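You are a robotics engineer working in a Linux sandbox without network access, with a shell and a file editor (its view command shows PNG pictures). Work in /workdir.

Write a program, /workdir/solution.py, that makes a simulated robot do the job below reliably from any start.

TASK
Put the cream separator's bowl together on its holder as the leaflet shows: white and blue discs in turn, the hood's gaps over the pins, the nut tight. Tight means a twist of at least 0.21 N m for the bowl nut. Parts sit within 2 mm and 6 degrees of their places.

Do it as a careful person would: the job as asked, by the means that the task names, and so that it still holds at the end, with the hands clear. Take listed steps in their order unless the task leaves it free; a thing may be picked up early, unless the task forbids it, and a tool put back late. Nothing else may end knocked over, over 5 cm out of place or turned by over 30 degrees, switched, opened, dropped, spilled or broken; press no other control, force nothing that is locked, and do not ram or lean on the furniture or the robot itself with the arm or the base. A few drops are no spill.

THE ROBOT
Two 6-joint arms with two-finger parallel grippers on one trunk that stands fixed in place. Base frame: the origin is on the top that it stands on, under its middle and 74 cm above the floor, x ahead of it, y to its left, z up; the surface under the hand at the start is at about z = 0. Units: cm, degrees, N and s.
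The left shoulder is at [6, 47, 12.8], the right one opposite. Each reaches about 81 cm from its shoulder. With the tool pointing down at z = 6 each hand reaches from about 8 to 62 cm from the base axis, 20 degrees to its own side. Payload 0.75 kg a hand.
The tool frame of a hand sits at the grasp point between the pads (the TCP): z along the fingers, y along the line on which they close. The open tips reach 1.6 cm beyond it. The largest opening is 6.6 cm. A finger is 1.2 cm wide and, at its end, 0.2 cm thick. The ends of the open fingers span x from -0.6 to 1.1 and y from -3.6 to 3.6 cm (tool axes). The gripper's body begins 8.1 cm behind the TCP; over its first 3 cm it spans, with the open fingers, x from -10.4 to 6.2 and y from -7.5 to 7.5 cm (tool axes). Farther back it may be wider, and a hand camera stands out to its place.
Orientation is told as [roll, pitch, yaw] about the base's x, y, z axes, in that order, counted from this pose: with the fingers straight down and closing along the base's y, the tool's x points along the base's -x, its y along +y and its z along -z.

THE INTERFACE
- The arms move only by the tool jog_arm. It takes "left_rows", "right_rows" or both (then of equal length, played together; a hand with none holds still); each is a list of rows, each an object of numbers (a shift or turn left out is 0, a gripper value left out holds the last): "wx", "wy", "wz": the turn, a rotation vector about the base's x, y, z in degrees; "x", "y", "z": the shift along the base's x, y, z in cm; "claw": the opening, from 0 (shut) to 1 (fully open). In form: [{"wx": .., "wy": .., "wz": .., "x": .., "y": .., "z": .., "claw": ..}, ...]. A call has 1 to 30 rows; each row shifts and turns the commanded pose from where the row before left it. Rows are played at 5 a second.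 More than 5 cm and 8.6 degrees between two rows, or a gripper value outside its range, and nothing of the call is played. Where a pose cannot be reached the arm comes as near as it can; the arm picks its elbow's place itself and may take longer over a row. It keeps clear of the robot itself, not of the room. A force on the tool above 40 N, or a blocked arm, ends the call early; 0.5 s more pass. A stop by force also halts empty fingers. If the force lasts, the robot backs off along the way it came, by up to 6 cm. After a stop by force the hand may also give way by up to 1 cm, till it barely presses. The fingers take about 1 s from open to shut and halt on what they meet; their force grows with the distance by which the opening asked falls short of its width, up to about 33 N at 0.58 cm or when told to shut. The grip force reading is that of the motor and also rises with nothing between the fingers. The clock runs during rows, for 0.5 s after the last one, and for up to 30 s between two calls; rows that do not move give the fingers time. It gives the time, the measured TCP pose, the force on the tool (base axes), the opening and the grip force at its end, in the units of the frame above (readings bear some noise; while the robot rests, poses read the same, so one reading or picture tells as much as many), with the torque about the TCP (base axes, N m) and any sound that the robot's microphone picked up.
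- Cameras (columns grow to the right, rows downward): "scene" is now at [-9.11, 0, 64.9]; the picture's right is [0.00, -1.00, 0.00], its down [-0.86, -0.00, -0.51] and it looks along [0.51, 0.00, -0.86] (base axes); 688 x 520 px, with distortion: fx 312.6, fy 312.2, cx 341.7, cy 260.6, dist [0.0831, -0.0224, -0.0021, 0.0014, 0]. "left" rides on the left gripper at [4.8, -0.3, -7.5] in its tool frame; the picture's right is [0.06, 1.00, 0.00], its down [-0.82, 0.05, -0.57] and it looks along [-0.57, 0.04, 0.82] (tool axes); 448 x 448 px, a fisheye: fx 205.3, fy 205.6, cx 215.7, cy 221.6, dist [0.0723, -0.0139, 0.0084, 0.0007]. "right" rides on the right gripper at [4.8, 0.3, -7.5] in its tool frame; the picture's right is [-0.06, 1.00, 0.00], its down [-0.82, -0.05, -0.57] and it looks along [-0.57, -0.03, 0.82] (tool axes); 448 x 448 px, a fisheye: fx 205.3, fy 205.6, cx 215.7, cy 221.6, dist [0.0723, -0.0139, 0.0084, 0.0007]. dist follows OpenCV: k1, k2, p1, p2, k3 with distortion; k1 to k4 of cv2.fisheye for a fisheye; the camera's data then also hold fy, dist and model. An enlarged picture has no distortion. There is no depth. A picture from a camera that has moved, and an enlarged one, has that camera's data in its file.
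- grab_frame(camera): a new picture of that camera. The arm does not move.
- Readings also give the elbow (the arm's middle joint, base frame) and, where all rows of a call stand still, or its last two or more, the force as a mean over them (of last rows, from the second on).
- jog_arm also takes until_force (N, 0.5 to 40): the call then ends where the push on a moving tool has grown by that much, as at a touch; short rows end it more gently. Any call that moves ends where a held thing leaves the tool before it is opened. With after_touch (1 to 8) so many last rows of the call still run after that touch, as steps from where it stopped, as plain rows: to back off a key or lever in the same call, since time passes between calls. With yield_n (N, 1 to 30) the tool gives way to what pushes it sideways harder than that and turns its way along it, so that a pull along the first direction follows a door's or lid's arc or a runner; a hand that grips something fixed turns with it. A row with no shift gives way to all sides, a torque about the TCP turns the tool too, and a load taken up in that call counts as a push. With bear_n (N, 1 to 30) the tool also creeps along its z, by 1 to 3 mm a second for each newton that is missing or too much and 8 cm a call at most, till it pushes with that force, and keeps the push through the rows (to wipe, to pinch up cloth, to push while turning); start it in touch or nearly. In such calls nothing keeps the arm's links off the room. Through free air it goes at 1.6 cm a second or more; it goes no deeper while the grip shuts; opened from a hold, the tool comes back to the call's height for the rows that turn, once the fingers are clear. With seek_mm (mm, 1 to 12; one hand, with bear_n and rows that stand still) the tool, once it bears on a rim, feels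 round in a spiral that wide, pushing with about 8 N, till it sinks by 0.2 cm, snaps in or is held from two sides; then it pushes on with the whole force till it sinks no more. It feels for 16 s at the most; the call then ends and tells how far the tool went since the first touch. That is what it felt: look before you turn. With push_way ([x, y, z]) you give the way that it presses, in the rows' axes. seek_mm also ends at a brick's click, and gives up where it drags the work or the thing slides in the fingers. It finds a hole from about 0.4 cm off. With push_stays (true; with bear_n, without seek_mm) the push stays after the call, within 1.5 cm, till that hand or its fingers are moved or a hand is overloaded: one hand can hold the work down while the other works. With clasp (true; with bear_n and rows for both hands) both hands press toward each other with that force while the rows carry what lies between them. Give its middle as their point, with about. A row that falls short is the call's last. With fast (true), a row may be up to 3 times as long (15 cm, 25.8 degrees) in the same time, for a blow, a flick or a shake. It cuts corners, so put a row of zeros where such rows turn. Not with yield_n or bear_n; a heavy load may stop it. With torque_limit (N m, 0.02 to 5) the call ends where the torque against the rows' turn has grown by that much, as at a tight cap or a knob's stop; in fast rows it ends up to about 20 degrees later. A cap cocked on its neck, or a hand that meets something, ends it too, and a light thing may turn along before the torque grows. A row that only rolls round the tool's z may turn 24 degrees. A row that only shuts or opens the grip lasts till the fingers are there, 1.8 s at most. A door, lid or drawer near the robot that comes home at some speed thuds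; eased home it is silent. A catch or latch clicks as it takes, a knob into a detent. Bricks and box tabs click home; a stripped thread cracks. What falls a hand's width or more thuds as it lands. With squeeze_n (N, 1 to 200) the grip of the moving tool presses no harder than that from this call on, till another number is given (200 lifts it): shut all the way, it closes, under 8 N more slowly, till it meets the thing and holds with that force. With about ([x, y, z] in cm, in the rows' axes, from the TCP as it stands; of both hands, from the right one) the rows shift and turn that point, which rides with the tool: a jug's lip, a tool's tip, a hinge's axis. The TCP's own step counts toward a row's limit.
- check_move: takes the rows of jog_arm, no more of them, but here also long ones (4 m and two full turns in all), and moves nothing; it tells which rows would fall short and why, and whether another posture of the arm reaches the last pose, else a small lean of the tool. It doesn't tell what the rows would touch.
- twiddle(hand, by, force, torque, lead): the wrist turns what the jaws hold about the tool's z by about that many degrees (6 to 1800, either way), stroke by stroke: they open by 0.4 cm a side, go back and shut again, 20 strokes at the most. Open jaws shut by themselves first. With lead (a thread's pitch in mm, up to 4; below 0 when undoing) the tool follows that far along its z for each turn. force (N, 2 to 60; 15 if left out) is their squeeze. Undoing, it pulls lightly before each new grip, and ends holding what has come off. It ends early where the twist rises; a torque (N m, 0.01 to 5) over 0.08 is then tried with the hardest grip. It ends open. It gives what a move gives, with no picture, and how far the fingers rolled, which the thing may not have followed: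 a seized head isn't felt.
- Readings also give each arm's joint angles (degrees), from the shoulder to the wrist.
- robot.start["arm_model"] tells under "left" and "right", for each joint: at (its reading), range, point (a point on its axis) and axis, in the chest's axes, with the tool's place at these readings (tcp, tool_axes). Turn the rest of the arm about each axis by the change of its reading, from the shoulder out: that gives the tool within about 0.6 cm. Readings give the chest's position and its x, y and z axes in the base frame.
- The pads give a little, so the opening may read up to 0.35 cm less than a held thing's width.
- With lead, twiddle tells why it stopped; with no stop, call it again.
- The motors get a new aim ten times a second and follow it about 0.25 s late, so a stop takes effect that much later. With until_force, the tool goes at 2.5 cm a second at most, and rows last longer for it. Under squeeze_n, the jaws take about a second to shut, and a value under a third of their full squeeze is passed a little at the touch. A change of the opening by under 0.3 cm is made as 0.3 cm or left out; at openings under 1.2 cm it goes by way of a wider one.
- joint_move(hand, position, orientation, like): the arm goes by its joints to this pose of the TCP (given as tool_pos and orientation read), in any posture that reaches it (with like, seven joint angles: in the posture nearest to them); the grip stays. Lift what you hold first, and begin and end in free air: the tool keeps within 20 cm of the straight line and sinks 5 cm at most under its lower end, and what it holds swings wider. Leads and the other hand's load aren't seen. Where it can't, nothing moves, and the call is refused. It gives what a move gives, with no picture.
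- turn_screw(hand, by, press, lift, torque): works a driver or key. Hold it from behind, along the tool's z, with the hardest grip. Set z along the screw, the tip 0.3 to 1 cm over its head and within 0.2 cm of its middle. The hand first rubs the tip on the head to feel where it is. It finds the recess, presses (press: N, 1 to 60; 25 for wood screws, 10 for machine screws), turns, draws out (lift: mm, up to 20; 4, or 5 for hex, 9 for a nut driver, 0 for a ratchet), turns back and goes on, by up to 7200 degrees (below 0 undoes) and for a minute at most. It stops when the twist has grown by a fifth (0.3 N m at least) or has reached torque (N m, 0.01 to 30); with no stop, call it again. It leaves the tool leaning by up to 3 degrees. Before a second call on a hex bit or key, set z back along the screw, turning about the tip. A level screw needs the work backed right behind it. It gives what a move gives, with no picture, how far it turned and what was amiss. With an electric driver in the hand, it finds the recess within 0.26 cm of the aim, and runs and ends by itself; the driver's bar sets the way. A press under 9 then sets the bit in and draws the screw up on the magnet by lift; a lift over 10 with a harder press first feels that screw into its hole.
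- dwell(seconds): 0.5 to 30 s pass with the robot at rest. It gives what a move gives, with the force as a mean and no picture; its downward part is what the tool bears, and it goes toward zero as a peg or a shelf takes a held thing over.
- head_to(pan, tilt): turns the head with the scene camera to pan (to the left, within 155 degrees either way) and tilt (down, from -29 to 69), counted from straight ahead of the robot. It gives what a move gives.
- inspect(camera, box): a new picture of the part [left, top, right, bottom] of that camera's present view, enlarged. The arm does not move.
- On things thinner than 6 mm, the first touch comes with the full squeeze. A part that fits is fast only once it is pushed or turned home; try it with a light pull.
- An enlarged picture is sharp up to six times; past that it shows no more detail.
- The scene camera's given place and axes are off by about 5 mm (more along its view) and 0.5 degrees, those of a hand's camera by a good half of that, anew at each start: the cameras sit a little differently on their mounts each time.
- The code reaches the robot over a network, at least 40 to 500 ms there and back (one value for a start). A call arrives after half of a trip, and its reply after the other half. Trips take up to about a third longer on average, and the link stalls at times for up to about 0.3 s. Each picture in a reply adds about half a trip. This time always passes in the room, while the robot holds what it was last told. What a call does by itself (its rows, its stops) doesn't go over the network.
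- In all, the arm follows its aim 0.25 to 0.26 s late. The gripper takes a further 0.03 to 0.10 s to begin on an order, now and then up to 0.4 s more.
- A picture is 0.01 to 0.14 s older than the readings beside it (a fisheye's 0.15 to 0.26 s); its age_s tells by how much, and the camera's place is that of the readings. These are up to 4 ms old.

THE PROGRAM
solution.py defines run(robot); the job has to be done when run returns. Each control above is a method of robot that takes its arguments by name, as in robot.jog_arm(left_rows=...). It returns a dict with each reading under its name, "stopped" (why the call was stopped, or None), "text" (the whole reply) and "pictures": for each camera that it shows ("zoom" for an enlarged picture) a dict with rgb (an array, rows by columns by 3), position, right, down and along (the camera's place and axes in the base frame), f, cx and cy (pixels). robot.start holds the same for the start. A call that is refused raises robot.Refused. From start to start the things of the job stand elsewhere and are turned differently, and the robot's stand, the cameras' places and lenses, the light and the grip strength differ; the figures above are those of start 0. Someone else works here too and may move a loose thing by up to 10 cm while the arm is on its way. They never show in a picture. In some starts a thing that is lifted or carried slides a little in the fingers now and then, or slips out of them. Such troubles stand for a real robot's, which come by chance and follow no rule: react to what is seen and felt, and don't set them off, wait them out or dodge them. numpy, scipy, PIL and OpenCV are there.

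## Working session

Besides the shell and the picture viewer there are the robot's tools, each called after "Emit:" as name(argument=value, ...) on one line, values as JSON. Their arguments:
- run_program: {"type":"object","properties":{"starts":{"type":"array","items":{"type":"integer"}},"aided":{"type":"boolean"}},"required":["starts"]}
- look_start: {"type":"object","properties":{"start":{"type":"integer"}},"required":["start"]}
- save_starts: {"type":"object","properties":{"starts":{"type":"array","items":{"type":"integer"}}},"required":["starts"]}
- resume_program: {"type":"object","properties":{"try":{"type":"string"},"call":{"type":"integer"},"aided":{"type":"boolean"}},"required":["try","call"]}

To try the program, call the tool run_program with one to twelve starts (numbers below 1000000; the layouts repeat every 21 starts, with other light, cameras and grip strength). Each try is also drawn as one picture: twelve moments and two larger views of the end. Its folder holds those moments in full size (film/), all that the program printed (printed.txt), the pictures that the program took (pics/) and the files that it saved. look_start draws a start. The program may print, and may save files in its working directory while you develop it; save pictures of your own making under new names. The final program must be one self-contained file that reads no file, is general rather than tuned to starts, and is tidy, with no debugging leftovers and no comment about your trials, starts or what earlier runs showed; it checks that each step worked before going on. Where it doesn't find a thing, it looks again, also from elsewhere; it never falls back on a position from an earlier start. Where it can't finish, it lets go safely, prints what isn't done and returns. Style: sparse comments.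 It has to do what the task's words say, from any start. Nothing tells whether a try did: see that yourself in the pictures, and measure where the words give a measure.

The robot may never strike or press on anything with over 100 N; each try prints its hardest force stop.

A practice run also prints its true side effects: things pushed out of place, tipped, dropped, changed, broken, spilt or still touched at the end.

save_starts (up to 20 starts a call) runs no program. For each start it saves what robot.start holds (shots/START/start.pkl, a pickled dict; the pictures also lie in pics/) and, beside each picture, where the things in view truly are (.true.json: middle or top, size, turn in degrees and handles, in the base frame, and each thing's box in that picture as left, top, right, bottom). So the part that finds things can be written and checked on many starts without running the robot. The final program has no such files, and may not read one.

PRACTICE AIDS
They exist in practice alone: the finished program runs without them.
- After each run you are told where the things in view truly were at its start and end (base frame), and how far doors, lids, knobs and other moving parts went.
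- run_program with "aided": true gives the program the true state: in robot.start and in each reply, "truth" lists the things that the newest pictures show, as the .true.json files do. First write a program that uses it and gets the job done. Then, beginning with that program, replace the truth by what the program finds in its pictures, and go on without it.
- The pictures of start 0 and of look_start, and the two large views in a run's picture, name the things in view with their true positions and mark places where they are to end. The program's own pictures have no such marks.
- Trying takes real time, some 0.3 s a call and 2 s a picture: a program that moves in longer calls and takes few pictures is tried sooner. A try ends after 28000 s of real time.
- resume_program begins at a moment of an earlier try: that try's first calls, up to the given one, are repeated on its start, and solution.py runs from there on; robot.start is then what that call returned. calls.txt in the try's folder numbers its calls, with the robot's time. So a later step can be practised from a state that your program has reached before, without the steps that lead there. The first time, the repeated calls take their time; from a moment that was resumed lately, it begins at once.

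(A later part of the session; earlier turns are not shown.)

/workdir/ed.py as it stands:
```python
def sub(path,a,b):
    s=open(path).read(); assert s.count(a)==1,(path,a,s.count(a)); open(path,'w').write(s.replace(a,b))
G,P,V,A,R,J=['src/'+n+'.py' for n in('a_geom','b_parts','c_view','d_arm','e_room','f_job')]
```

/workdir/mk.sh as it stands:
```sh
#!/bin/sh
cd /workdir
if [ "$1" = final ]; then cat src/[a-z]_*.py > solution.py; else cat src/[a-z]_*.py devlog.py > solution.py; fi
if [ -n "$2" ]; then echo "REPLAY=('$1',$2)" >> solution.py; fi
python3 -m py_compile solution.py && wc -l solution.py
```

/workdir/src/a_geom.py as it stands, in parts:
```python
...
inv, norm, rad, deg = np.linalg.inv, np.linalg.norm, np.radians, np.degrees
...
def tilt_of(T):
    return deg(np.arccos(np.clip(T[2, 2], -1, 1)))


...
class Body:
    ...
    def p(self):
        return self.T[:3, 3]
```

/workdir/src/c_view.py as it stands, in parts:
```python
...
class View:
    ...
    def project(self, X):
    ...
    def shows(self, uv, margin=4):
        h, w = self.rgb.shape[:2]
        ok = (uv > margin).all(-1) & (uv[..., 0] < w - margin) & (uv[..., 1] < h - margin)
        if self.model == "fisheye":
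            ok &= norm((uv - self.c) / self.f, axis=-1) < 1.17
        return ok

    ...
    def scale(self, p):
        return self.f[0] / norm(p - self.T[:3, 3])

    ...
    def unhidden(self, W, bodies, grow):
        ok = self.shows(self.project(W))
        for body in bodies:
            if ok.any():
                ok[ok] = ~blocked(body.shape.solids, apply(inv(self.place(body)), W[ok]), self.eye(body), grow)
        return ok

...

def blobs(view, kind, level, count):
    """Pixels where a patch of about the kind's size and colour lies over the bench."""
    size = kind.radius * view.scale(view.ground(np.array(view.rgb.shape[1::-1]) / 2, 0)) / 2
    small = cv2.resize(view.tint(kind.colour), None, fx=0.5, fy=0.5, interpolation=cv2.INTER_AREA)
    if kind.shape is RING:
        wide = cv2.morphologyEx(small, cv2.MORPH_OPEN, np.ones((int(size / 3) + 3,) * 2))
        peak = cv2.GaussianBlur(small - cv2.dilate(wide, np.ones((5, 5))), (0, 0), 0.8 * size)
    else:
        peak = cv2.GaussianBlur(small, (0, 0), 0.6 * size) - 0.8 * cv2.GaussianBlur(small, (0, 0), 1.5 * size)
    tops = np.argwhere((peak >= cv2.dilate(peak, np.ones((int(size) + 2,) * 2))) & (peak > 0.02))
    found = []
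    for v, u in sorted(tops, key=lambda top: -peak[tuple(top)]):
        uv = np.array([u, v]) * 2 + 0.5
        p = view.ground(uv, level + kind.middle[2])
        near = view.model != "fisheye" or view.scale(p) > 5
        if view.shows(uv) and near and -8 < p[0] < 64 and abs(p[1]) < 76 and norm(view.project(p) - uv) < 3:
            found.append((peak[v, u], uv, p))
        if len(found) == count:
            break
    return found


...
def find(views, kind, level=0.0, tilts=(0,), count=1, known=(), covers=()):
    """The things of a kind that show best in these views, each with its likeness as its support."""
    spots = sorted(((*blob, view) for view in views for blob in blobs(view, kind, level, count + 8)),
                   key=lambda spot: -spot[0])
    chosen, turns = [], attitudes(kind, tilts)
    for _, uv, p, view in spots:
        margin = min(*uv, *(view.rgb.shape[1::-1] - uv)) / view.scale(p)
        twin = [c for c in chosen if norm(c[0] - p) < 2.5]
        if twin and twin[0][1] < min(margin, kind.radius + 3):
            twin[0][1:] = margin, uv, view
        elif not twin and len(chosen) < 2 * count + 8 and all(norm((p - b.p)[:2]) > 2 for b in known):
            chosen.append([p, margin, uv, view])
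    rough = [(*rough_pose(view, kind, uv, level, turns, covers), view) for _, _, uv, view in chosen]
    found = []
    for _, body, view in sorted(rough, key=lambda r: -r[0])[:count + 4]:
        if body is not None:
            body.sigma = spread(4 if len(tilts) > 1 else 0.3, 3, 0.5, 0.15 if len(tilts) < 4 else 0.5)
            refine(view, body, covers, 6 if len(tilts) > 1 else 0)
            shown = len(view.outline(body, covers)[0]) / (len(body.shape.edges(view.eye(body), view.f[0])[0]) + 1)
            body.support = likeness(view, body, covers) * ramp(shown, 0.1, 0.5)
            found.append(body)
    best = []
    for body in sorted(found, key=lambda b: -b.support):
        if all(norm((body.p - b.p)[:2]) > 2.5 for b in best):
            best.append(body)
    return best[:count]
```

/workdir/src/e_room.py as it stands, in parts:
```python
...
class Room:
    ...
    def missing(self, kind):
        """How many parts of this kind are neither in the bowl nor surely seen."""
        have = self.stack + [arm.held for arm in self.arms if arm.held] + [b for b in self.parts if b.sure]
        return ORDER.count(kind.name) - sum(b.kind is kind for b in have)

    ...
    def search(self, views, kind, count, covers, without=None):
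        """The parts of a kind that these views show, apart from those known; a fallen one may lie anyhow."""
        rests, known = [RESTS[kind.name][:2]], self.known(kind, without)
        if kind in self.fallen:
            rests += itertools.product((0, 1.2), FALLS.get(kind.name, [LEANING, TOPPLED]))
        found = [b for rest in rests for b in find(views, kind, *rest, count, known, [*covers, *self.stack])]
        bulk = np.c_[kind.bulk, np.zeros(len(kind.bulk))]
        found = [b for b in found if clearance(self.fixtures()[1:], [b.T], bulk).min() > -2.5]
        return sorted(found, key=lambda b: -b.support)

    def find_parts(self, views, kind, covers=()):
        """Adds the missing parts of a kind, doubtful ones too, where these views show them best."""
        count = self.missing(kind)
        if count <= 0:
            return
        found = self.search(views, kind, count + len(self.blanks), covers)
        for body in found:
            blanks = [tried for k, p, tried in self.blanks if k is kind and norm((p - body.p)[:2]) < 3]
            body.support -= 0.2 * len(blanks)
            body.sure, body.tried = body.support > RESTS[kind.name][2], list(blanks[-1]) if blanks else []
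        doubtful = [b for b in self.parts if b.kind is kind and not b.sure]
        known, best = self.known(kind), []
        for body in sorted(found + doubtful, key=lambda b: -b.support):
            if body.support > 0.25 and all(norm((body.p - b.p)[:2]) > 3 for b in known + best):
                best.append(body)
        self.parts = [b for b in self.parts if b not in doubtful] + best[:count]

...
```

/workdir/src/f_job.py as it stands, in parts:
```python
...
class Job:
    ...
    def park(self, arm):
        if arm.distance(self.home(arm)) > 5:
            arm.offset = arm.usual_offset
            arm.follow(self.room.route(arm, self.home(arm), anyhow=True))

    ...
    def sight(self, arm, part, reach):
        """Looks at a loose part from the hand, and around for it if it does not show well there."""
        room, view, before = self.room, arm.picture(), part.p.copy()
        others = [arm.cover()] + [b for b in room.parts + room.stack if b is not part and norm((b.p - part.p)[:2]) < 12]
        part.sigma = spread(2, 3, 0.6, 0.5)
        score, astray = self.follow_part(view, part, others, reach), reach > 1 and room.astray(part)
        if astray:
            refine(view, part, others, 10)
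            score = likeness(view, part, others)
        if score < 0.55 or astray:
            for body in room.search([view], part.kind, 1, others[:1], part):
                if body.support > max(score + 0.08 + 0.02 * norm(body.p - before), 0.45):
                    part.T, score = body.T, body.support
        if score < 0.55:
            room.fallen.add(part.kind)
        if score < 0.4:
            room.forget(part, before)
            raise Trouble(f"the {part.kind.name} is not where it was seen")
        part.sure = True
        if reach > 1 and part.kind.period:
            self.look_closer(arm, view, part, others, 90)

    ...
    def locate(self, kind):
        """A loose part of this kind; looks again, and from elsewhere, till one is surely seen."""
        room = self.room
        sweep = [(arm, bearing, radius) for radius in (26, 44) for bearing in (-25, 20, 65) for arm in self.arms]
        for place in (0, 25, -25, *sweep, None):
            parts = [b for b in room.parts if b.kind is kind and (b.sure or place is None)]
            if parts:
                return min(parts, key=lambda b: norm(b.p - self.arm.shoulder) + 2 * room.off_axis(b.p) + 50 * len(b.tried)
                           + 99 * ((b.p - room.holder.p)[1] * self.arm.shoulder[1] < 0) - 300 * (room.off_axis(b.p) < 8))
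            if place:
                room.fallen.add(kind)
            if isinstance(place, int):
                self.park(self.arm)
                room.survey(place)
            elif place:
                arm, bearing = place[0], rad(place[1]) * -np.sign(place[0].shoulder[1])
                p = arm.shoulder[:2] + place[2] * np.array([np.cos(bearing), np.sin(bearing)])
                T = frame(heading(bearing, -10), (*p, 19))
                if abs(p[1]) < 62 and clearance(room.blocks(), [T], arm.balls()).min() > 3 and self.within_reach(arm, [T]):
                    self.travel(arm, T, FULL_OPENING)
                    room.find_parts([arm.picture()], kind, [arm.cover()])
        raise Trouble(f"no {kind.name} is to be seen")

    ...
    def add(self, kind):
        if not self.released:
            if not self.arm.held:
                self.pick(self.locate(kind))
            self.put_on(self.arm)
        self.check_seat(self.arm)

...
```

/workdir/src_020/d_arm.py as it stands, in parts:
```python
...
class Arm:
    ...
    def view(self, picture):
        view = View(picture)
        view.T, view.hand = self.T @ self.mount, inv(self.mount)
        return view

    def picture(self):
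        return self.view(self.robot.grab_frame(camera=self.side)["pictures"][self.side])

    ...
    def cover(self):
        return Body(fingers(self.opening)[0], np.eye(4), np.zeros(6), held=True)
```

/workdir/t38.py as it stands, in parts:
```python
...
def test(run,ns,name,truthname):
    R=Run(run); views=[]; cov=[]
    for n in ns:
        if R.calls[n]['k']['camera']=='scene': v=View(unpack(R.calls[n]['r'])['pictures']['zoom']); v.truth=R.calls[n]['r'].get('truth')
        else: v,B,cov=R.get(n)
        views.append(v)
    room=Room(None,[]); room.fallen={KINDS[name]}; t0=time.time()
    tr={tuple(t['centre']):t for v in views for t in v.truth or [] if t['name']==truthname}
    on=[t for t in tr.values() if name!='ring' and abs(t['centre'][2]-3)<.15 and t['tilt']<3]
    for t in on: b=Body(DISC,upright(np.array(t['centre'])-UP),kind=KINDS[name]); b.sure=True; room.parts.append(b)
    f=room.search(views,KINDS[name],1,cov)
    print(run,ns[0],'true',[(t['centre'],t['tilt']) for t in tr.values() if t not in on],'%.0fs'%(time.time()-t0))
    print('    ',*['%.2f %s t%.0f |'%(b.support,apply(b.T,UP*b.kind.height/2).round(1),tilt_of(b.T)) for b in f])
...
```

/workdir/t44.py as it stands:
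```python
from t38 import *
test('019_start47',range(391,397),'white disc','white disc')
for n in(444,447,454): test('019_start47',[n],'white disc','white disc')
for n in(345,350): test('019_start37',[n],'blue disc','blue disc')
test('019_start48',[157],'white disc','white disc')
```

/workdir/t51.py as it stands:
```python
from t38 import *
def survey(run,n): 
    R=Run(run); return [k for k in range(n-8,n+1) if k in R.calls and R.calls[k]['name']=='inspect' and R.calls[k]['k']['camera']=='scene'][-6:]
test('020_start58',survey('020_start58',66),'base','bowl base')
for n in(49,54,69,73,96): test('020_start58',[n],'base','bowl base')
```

View /workdir/pics/a.png

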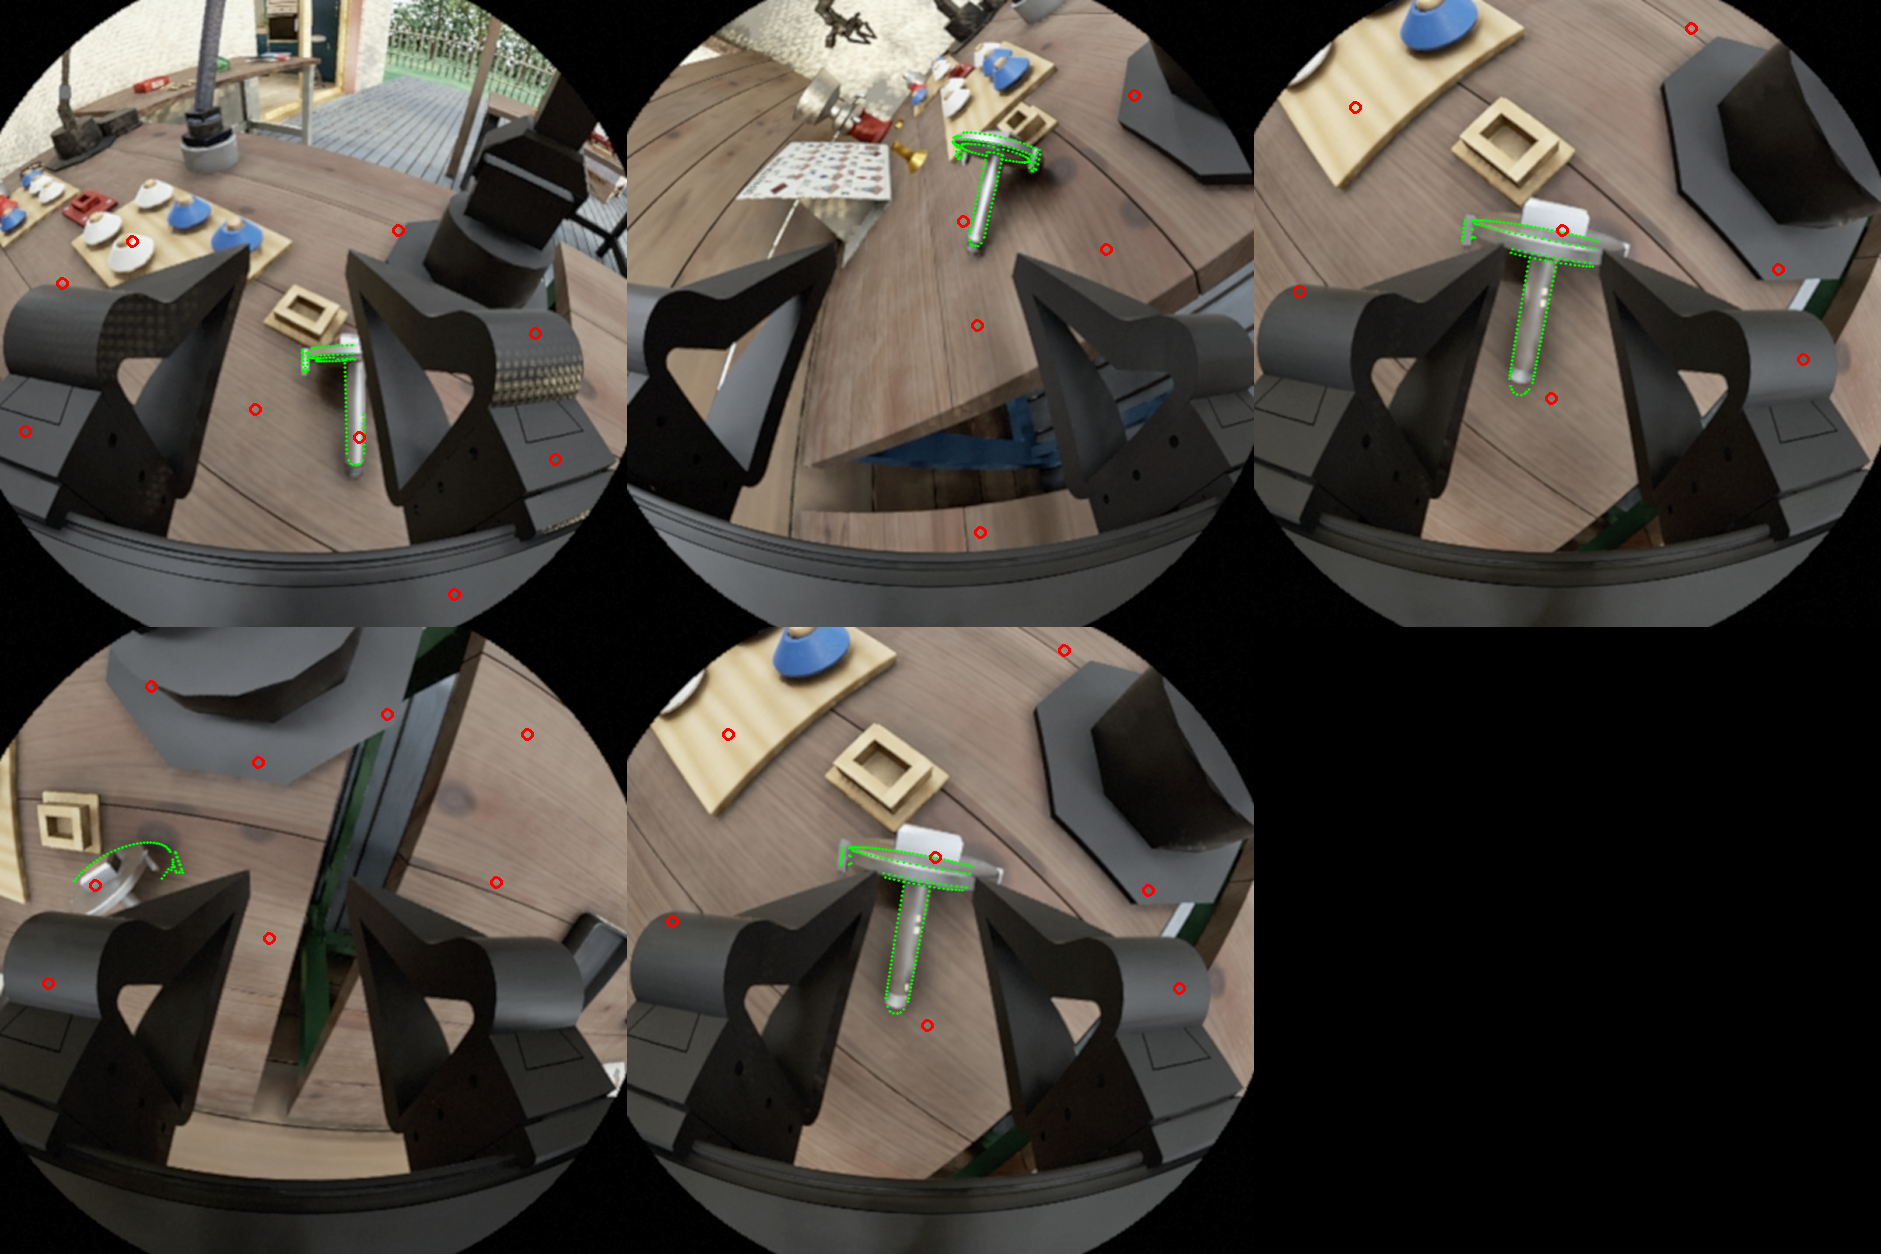

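```bash
cd /workdir && export OMP_NUM_THREADS=1 && python3 - <<'E'
from ed import *
sub(V,'def blobs(view, kind, level, count):','def blobs(view, kind, level, count, covers):')
sub(V,'''        near = view.model != "fisheye" or view.scale(p) > 5
        if view.shows(uv) and near and -8 < p[0] < 64 and abs(p[1]) < 76 and norm(view.project(p) - uv) < 3:
''','''        near = (view.model != "fisheye" or view.scale(p) > 5) and -8 < p[0] < 64 and abs(p[1]) < 76
        if near and norm(view.project(p) - uv) < 3 and view.unhidden(p[None], [b for b in covers if b.held], -0.3)[0]:
''')
sub(V,'blobs(view, kind, level, count + 8))','blobs(view, kind, level, count + 8, covers))')
sub(R,'''        bulk = np.c_[kind.bulk, np.zeros(len(kind.bulk))]
''','''        for body in found:
            body.support -= 0.06 * (tilt_of(body.T) > 30)
        bulk = np.c_[kind.bulk, np.zeros(len(kind.bulk))]
''')
sub(J,'''            room.fallen.add(kind)
            room.find_parts([arm.picture()], kind, [arm.cover()])
        if room.missing(kind):
            self.park(arm)
''','''            room.fallen.add(kind)
            self.park(arm)
''')
E
sed -i 's/room=Room(None,\[\])/room=Room(None,[])/' t38.py; (python3 t38.py > o1.txt 2>&1 &); python3 t44.py > o2.txt 2>&1; python3 t51.py >> o2.txt; sleep 1; while pgrep -f t38.py >/dev/null; do sleep 3; done; cat o1.txt o2.txt
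```

```text
019_start38 115 true [([32.9, -22.5, 3.5], 42)] 5s
     0.86 [ 32.5 -22.    3.5] t43 | 0.86 [ 32.4 -21.9   3.6] t42 | 0.06 [ 34.4 -21.    1.2] t0 |
019_start38 123 true [([32.9, -22.5, 3.5], 42)] 5s
     0.87 [ 32.3 -21.9   3.4] t42 | 0.87 [ 32.4 -22.    3.3] t43 | 0.23 [40.7 11.6  1.4] t0 |
019_start38 101 true [([32.9, -22.5, 3.5], 42)] 3s
     0.00 [ 34.3 -11.4   1.5] t0 | 0.00 [ 33.6 -11.5   1.6] t29 | 0.00 [ 34.5 -11.6   0.9] t9 |
019_start38 322 true [([32.9, -22.5, 3.5], 42)] 2s
     0.00 [ 24.5 -30.1   1.5] t0 | 0.00 [ 24.  -29.9   2.7] t27 | -0.06 [ 24.5 -29.9   1.8] t38 |
019_start57 144 true [([14.2, 17.3, 1.6], 150)] 8s
     0.89 [14.6 17.4  1.6] t150 | 0.89 [14.6 17.3  1.6] t150 | 0.88 [14.1 17.   2.9] t30 | 0.88 [14.1 16.9  3. ] t30 | 0.56 [13.9 16.7  3. ] t0 |
019_start57 200 true [([14.2, 17.3, 1.6], 150), ([26.6, 5.2, 4.6], 0)] 6s
     0.86 [13.9 17.   1.3] t151 | 0.70 [14.  17.   1.8] t149 | 0.65 [2.7 3.9 3.3] t15 | 0.54 [14.2 16.8  2.8] t34 | 0.46 [14.2 16.8  3. ] t0 |
019_start57 204 true [([14.2, 17.3, 1.6], 150), ([26.6, 5.2, 4.6], 0)] 5s
     0.90 [28.9 25.8  2.8] t0 | 0.88 [14.1 17.2  1.3] t151 | 0.82 [14.2 17.1  1.7] t147 | 0.65 [13.3 17.3  2.7] t31 | 0.52 [14.7 16.5  3.2] t20 |
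019_start57 279 true [([14.1, 17.2, 1.6], 151), ([26.6, 5.2, 4.6], 0), ([26.6, 5.2, 5.3], 0)] 6s
     0.89 [14.  17.   1.3] t151 | 0.87 [13.6 16.8  2.8] t15 | 0.81 [13.5 16.8  2.7] t21 | 0.69 [26.9  4.7  3.5] t178 | 0.59 [13.8 16.9  2.7] t0 |
019_start57 315 true [([12.6, 18.0, 1.0], 180), ([26.6, 5.0, 4.6], 0), ([26.6, 5.0, 5.3], 0)] 7s
     0.91 [12.4 17.6  0.9] t179 | 0.84 [12.2 17.9  2.4] t18 | 0.81 [12.3 17.7  2.4] t11 | 0.69 [12.4 17.6  2.6] t0 | 0.65 [12.4 17.8  1.7] t171 |
019_start47 391 true [([21.7, 2.7, 1.8], 18), ([26.4, -5.2, 4.6], 0), ([26.4, -5.2, 6.6], 0), ([26.5, -5.1, 5.9], 0), ([26.5, -5.1, 5.2], 0)] 8s
     0.94 [20.3  2.7  3.1] t18 | 0.94 [20.3  2.7  3.2] t18 | 0.88 [20.9  2.8  1.8] t134 | 0.88 [20.9  2.8  1.7] t135 | 0.59 [20.3  3.   3. ] t0 |
019_start47 444 true [([21.7, 2.7, 1.8], 18), ([26.4, -5.2, 4.6], 0), ([26.4, -5.2, 6.6], 0), ([26.5, -5.1, 5.9], 0), ([26.5, -5.1, 5.2], 0)] 3s
     0.96 [20.8  3.   1.9] t15 | 0.61 [20.4  3.2  2.8] t16 | 0.55 [25.9 -7.3  1.5] t149 | 0.49 [24.7 -5.6  2.5] t140 | 0.48 [20.7  3.1  2.8] t0 |
019_start47 447 true [([21.7, 2.7, 1.8], 18), ([26.4, -5.2, 4.6], 0), ([26.4, -5.2, 6.6], 0), ([26.5, -5.1, 5.9], 0), ([26.5, -5.1, 5.2], 0)] 4s
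     0.93 [20.8  3.   1.9] t18 | 0.61 [25.9 -5.8  2.8] t155 | 0.59 [26.9 -6.8  1.9] t159 | 0.56 [20.9  3.6  2.8] t17 | 0.40 [20.7  3.2  2.9] t0 |
019_start47 454 true [([21.7, 2.7, 1.8], 18), ([26.4, -5.2, 4.6], 0), ([26.4, -5.2, 6.6], 0), ([26.5, -5.1, 5.9], 0), ([26.5, -5.1, 5.2], 0)] 1s
     0.90 [20.8  3.   1.9] t18 | 0.64 [20.8  3.1  2.1] t8 | 0.33 [21.1  3.8  1.5] t155 | 0.30 [20.1  4.1  3.1] t0 | 0.26 [20.7  4.5  2.9] t142 |
019_start37 345 true [([20.7, -1.7, 2.0], 0)] 1s
     0.93 [21.2 -1.6  1.7] t1 | 0.93 [21.2 -1.6  1.7] t1 | 0.47 [20.5 -1.6  0.7] t169 | 0.42 [20.  -1.3  2.9] t0 | 0.29 [19.5 -0.4  2.7] t168 |
019_start37 350 true [([20.7, -1.7, 2.0], 0)] 1s
     0.91 [20.9 -1.5  1.7] t2 | 0.50 [20.1 -1.2  2.2] t2 | 0.45 [18.6 -1.4  2.4] t165 | 0.35 [20.6 -1.   0.9] t173 | 0.00 [15.6  3.1  3. ] t0 |
019_start48 157 true [] 5s
     0.94 [17.5  3.9  2.9] t1 | 0.94 [17.4  3.9  2.9] t1 | 0.65 [17.4  3.9  1.1] t179 | 0.62 [17.6  3.6  2. ] t9 | 0.54 [24.8  5.1  2.9] t176 |
020_start58 61 true [([27.7, 40.8, 2.4], 110)] 28s
     0.59 [26.7 40.   2.1] t109 | 0.51 [25.9 38.5  3.8] t109 | 0.42 [48.  -7.4  6.3] t50 | 0.41 [25.  11.6  4.7] t11 | 0.41 [24.7 11.5  5.4] t11 |
020_start58 49 true [([27.7, 40.8, 2.4], 110)] 20s
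     0.37 [27.8 40.   6.2] t51 | 0.33 [27.2 39.8  5.1] t50 | 0.30 [22.7 16.9  4.2] t111 | 0.23 [24.6 12.1  3.2] t114 | 0.21 [27.2 12.6  5.5] t23 |
020_start58 54 true [([27.7, 40.8, 2.4], 110)] 18s
     0.48 [12.  45.7  3.2] t117 | 0.44 [12.1 47.2  5.4] t91 | 0.38 [20.2 52.7  6.9] t26 | 0.35 [19.8 51.1  5.3] t25 | 0.28 [19.9 51.8  5.6] t41 |
020_start58 69 true [([27.7, 40.8, 2.4], 110)] 19s
     0.40 [25.1 24.8  5. ] t49 | 0.39 [25.7 21.9  3.5] t106 | 0.37 [24.7 26.4  6.4] t52 | 0.37 [25.9 22.9  4.4] t110 | 0.19 [ 2.1 33.2  4.9] t32 |
020_start58 73 true [([27.7, 40.8, 2.4], 110)] 23s
     0.43 [17.1 49.9  5.1] t98 | 0.35 [13.9 51.1  2.5] t110 | 0.29 [22.2 33.8  5.4] t13 | 0.26 [21.3 35.8  6.8] t51 | 0.24 [14.  51.4  5.6] t28 |
020_start58 96 true [([27.7, 40.8, 2.4], 110)] 17s
     0.41 [26.2 22.6  4.2] t109 | 0.41 [25.1 24.7  4.9] t49 | 0.39 [25.6 21.7  3. ] t111 | 0.38 [24.7 26.4  6.4] t52 | 0.24 [24.2 24.4  5.2] t27 |
```

```bash
cd /workdir && export OMP_NUM_THREADS=1 && python3 - <<'E'
from ed import *
sub(R,'body.support -= 0.06 * (tilt_of(body.T) > 30)','body.support -= 0.06 * (kind.colour == "steel" and tilt_of(body.T) > 30)')
sub(J,'max(score + 0.08 + 0.02 * norm(body.p - before), 0.45)','max(score + 0.02 + 0.02 * norm(body.p - before), 0.45)')
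E
sed -n 1,200p fake.py | head -120; (timeout 560 python3 fake.py 3 1 > o1.txt 2>&1 &); timeout 560 python3 fake.py 10 1 > o2.txt 2>&1; sleep 20; tail -5 o1.txt o2.txt
```

```text
"""kinematic stand-in, to exercise the control flow"""
import sys,random,time,traceback
import lv,dev,lay
from dev import *
n=int(sys.argv[1]); noise=float(sys.argv[2]); random.seed(int(sys.argv[3]) if len(sys.argv)>3 else 0)
L=pickle.load(open(f'runs/011_start{n}/log.pkl','rb')); R14=lv.Run('014_start0')
hand=lv.unpack(R14.calls[R14.pic(400)]['r'])['pictures']; hand=list(hand.values())[0]; zoom=lv.unpack(R14.calls[409]['r'])['pictures']['zoom']
rooms=pickle.load(open('rooms.pkl','rb'))
class Fake:
    Refused=KeyError
    def __init__(s):
        s.start=L[0]['r']; s.r=dict(s.start,stopped=None,text=''); s.K={k:Arm(s,k) for k in('left','right')}; s.cmd={k:a.command for k,a in s.K.items()}; s.n=0; s.rows=0; s.turned=0
    def jog_arm(s,left_rows=None,right_rows=None,**o):
        k='left' if left_rows else 'right'; rows=left_rows or right_rows; a=s.K[k]; s.n+=1; assert len(rows)<=30; s.rows+=len(rows); s.r=dict(s.r,stopped=None)
        for r in rows:
            st=np.array([r.get(x,0) for x in('wx','wy','wz','x','y','z')]); assert norm(st[:3])<=8.6 and norm(st[3:])<=5,st
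            s.cmd[k]=nudged(s.cmd[k],np.r_[rad(st[:3]),st[3:]]); q=a.inverse(s.cmd[k],a.q); m,h=a.band(a.q); a.q=np.clip(a.q,q-m-h,q-m+h)
            if 'claw' in r:
                s.r[k+'_opening']=r['claw']*6.6
                if 'squeeze_n' in o: s.r[k+'_opening']=WIDTH[0]
            if 'torque_limit' in o: s.turned+=norm(st[:3])
        if (a.q<RANGE[k][:,0]).any() or (a.q>RANGE[k][:,1]).any(): print('   LIMIT',k,a.q)
        if 'torque_limit' in o and s.turned>2000: s.r['stopped']='torque'
        s.r[k+'_wrist_torque']=[0,0,.1 if s.turned<2000 else .7]
        T=a.forward(a.q)[0]; s.r[k+'_tool_pos']=T[:3,3]; s.r[k+'_orientation']=Rotation.from_matrix(T[:3,:3]@DOWN).as_euler('xyz',degrees=True)
        q=np.zeros(7); q[JOINTS]=a.q; s.r[k+'_joint angles']=q
        if random.random()<noise*.05: s.r['stopped']='noise'; s.cmd[k]=T
        if s.r['stopped']: s.cmd[k]=T
        return s.r
    def check_move(s,**k): assert len(list(k.values())[0])<=30; return dict(text='would fall short' if random.random()<noise else '')
    def grab_frame(s,camera): return dict(pictures={camera:hand})
    def inspect(s,camera,box): return dict(pictures={'zoom':zoom})
    def head_to(s,**k): pass
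WIDTH=[0]; RANGE={k:np.array(L[0]['r']['arm_model'][k]['range'])[JOINTS] for k in('left','right')}
def ffit(view,bodies,*a,**k):
    for b in bodies:
        b.support,b.seen=(0.9 if random.random()>noise*.3 else 0),100
        if b.kind: WIDTH[0]=GRIPS[b.kind.name].width if b.kind.name in GRIPS else 0
        if b.kind and b.kind.name=='nut' and F.turned>2000: b.T[2,3]=10.8
dev.fit=ffit; dev.shift_ring=dev.shift_body=dev.shift_camera=dev.turn_body=lambda *a,**k:None
dev.likeness=lambda *a: .9 if random.random()>noise else .1
def ffind(views,kind,level=0,tilts=0,count=1,known=(),covers=()):
    out=[]
    for k,T,sure in rooms[n]['parts']:
        if k==kind.name and all(norm(T[:2,3]-b.p[:2])>2 for b in known) and random.random()>noise: b=Body(kind.shape,T.copy(),kind=kind); b.support=.9; out.append(b)
    if kind is HOLDER_KIND: b=Body(HOLDER,rooms[n]['holder'],kind=kind); b.support=.9; out=[b]
    return out[:count]
dev.find=ffind
Room.find_machine=lambda s,w: Body(MACHINE,rooms[n]['machine']); Room.find_leaflet=lambda s,w: Body(LEAFLET,rooms[n]['leaflet'])
Room.enlarged=lambda s,w,p:w
_cg=Job.choose_grip
def cg(s,part,habit):
    r=_cg(s,part,habit); G=s.grip_for(part).pose(part.T,*r[1:])
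    if not habit and 'disc' not in part.kind.name and not noise: print('  ',part.kind.name,part.p[:2],r[0].side,'twist %.0f lean %d bend %.0f roll %.0f'%(deg(r[0].twist(G)),r[2],*r[0].wrist_angles(G)),r[0].inverse(G,r[0].inverse(r[0].arc(r[0].T,G)[len(r[0].arc(r[0].T,G))//2],r[0].q)).round())
    return r
Job.choose_grip=cg
F=Fake(); t0=time.time(); dev.run(F); print(n,'calls',F.n,'rows',F.rows,'cpu %.0f'%(time.time()-t0))tail: option used in invalid context -- 5
```

```bash
cd /workdir && export OMP_NUM_THREADS=1; tail -n 6 o1.txt; tail -n 6 o2.txt;  (timeout 560 python3 fake.py 3 0 > o1.txt 2>&1 &); timeout 560 python3 fake.py 10 0.1 3 > o2.txt 2>&1; while pgrep -f fake.py >/dev/null; do sleep 3; done; tail -n 8 o1.txt; tail -n 12 o2.txt
```

```text
Setback: no base is to be seen
Setback: no base is to be seen
Setback: no base is to be seen
Setback: no base is to be seen
Not done: base, ring, cone, white disc, blue disc, white disc, blue disc, white disc, blue disc, white disc, blue disc, white disc, top disc, hood, nut (no base is to be seen)
3 calls 33 rows 243 cpu 7
Setback: no base is to be seen
Setback: no base is to be seen
Setback: no base is to be seen
Setback: no base is to be seen
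Not done: base, ring, cone, white disc, blue disc, white disc, blue disc, white disc, blue disc, white disc, blue disc, white disc, top disc, hood, nut (no base is to be seen)
10 calls 32 rows 221 cpu 6
   base [25.01 53.81] left twist 0 lean 15 bend 45 roll 0 [-20. -32. 154.   0.  43.   0.]
   ring [ 21.19 -39.65] right twist -6 lean 10 bend 41 roll 7 [ 27. -29. 160.  -1.  39.   7.]
   cone [42.06 40.65] left twist 20 lean 20 bend 35 roll 8 [  5.   1. 127.  12.  34.   8.]
   hood [ 37.95 -27.35] right twist 18 lean 30 bend 43 roll 52 [ 18.   0. 124.  34.  43. -52.]
   nut [ 48.53 -36.24] right twist 55 lean 40 bend 46 roll 113 [  -3.   21.  114.   58.   46. -113.]
3 calls 261 rows 2367 cpu 16
Setback: the blue disc does not show in the fingers
Setback: the nut does not show on the spindle
10 calls 276 rows 2454 cpu 17
```

```bash
cd /workdir && tail -n 5 runs/020_start58/solution.py; rm -rf src_021; cp -r src src_021; ./mk.sh && cat faults.py >> solution.py && cat >> solution.py <<'E'
RING_OFF=[]; NDROPS=1; NFLIPS=1
DROPS=[('base',2),('ring',2),('cone',2),('white disc',2),('blue disc',2),('top disc',2),('hood',2),('nut',2),('nut',3),('base',2),('hood',2)]
FLIPS=['base','base','hood','top disc','white disc','blue disc','cone']
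E
python3 -m py_compile solution.py
```

```text
    _put_on(s,arm)
Job.put_on=put_on
RING_OFF=[]; NDROPS=1; NFLIPS=1
DROPS=[('base',2),('cone',2),('hood',2),('top disc',2),('ring',2),('nut',2),('white disc',2)]
FLIPS=['base','cone','hood','top disc','white disc','blue disc']
1927 solution.py
```

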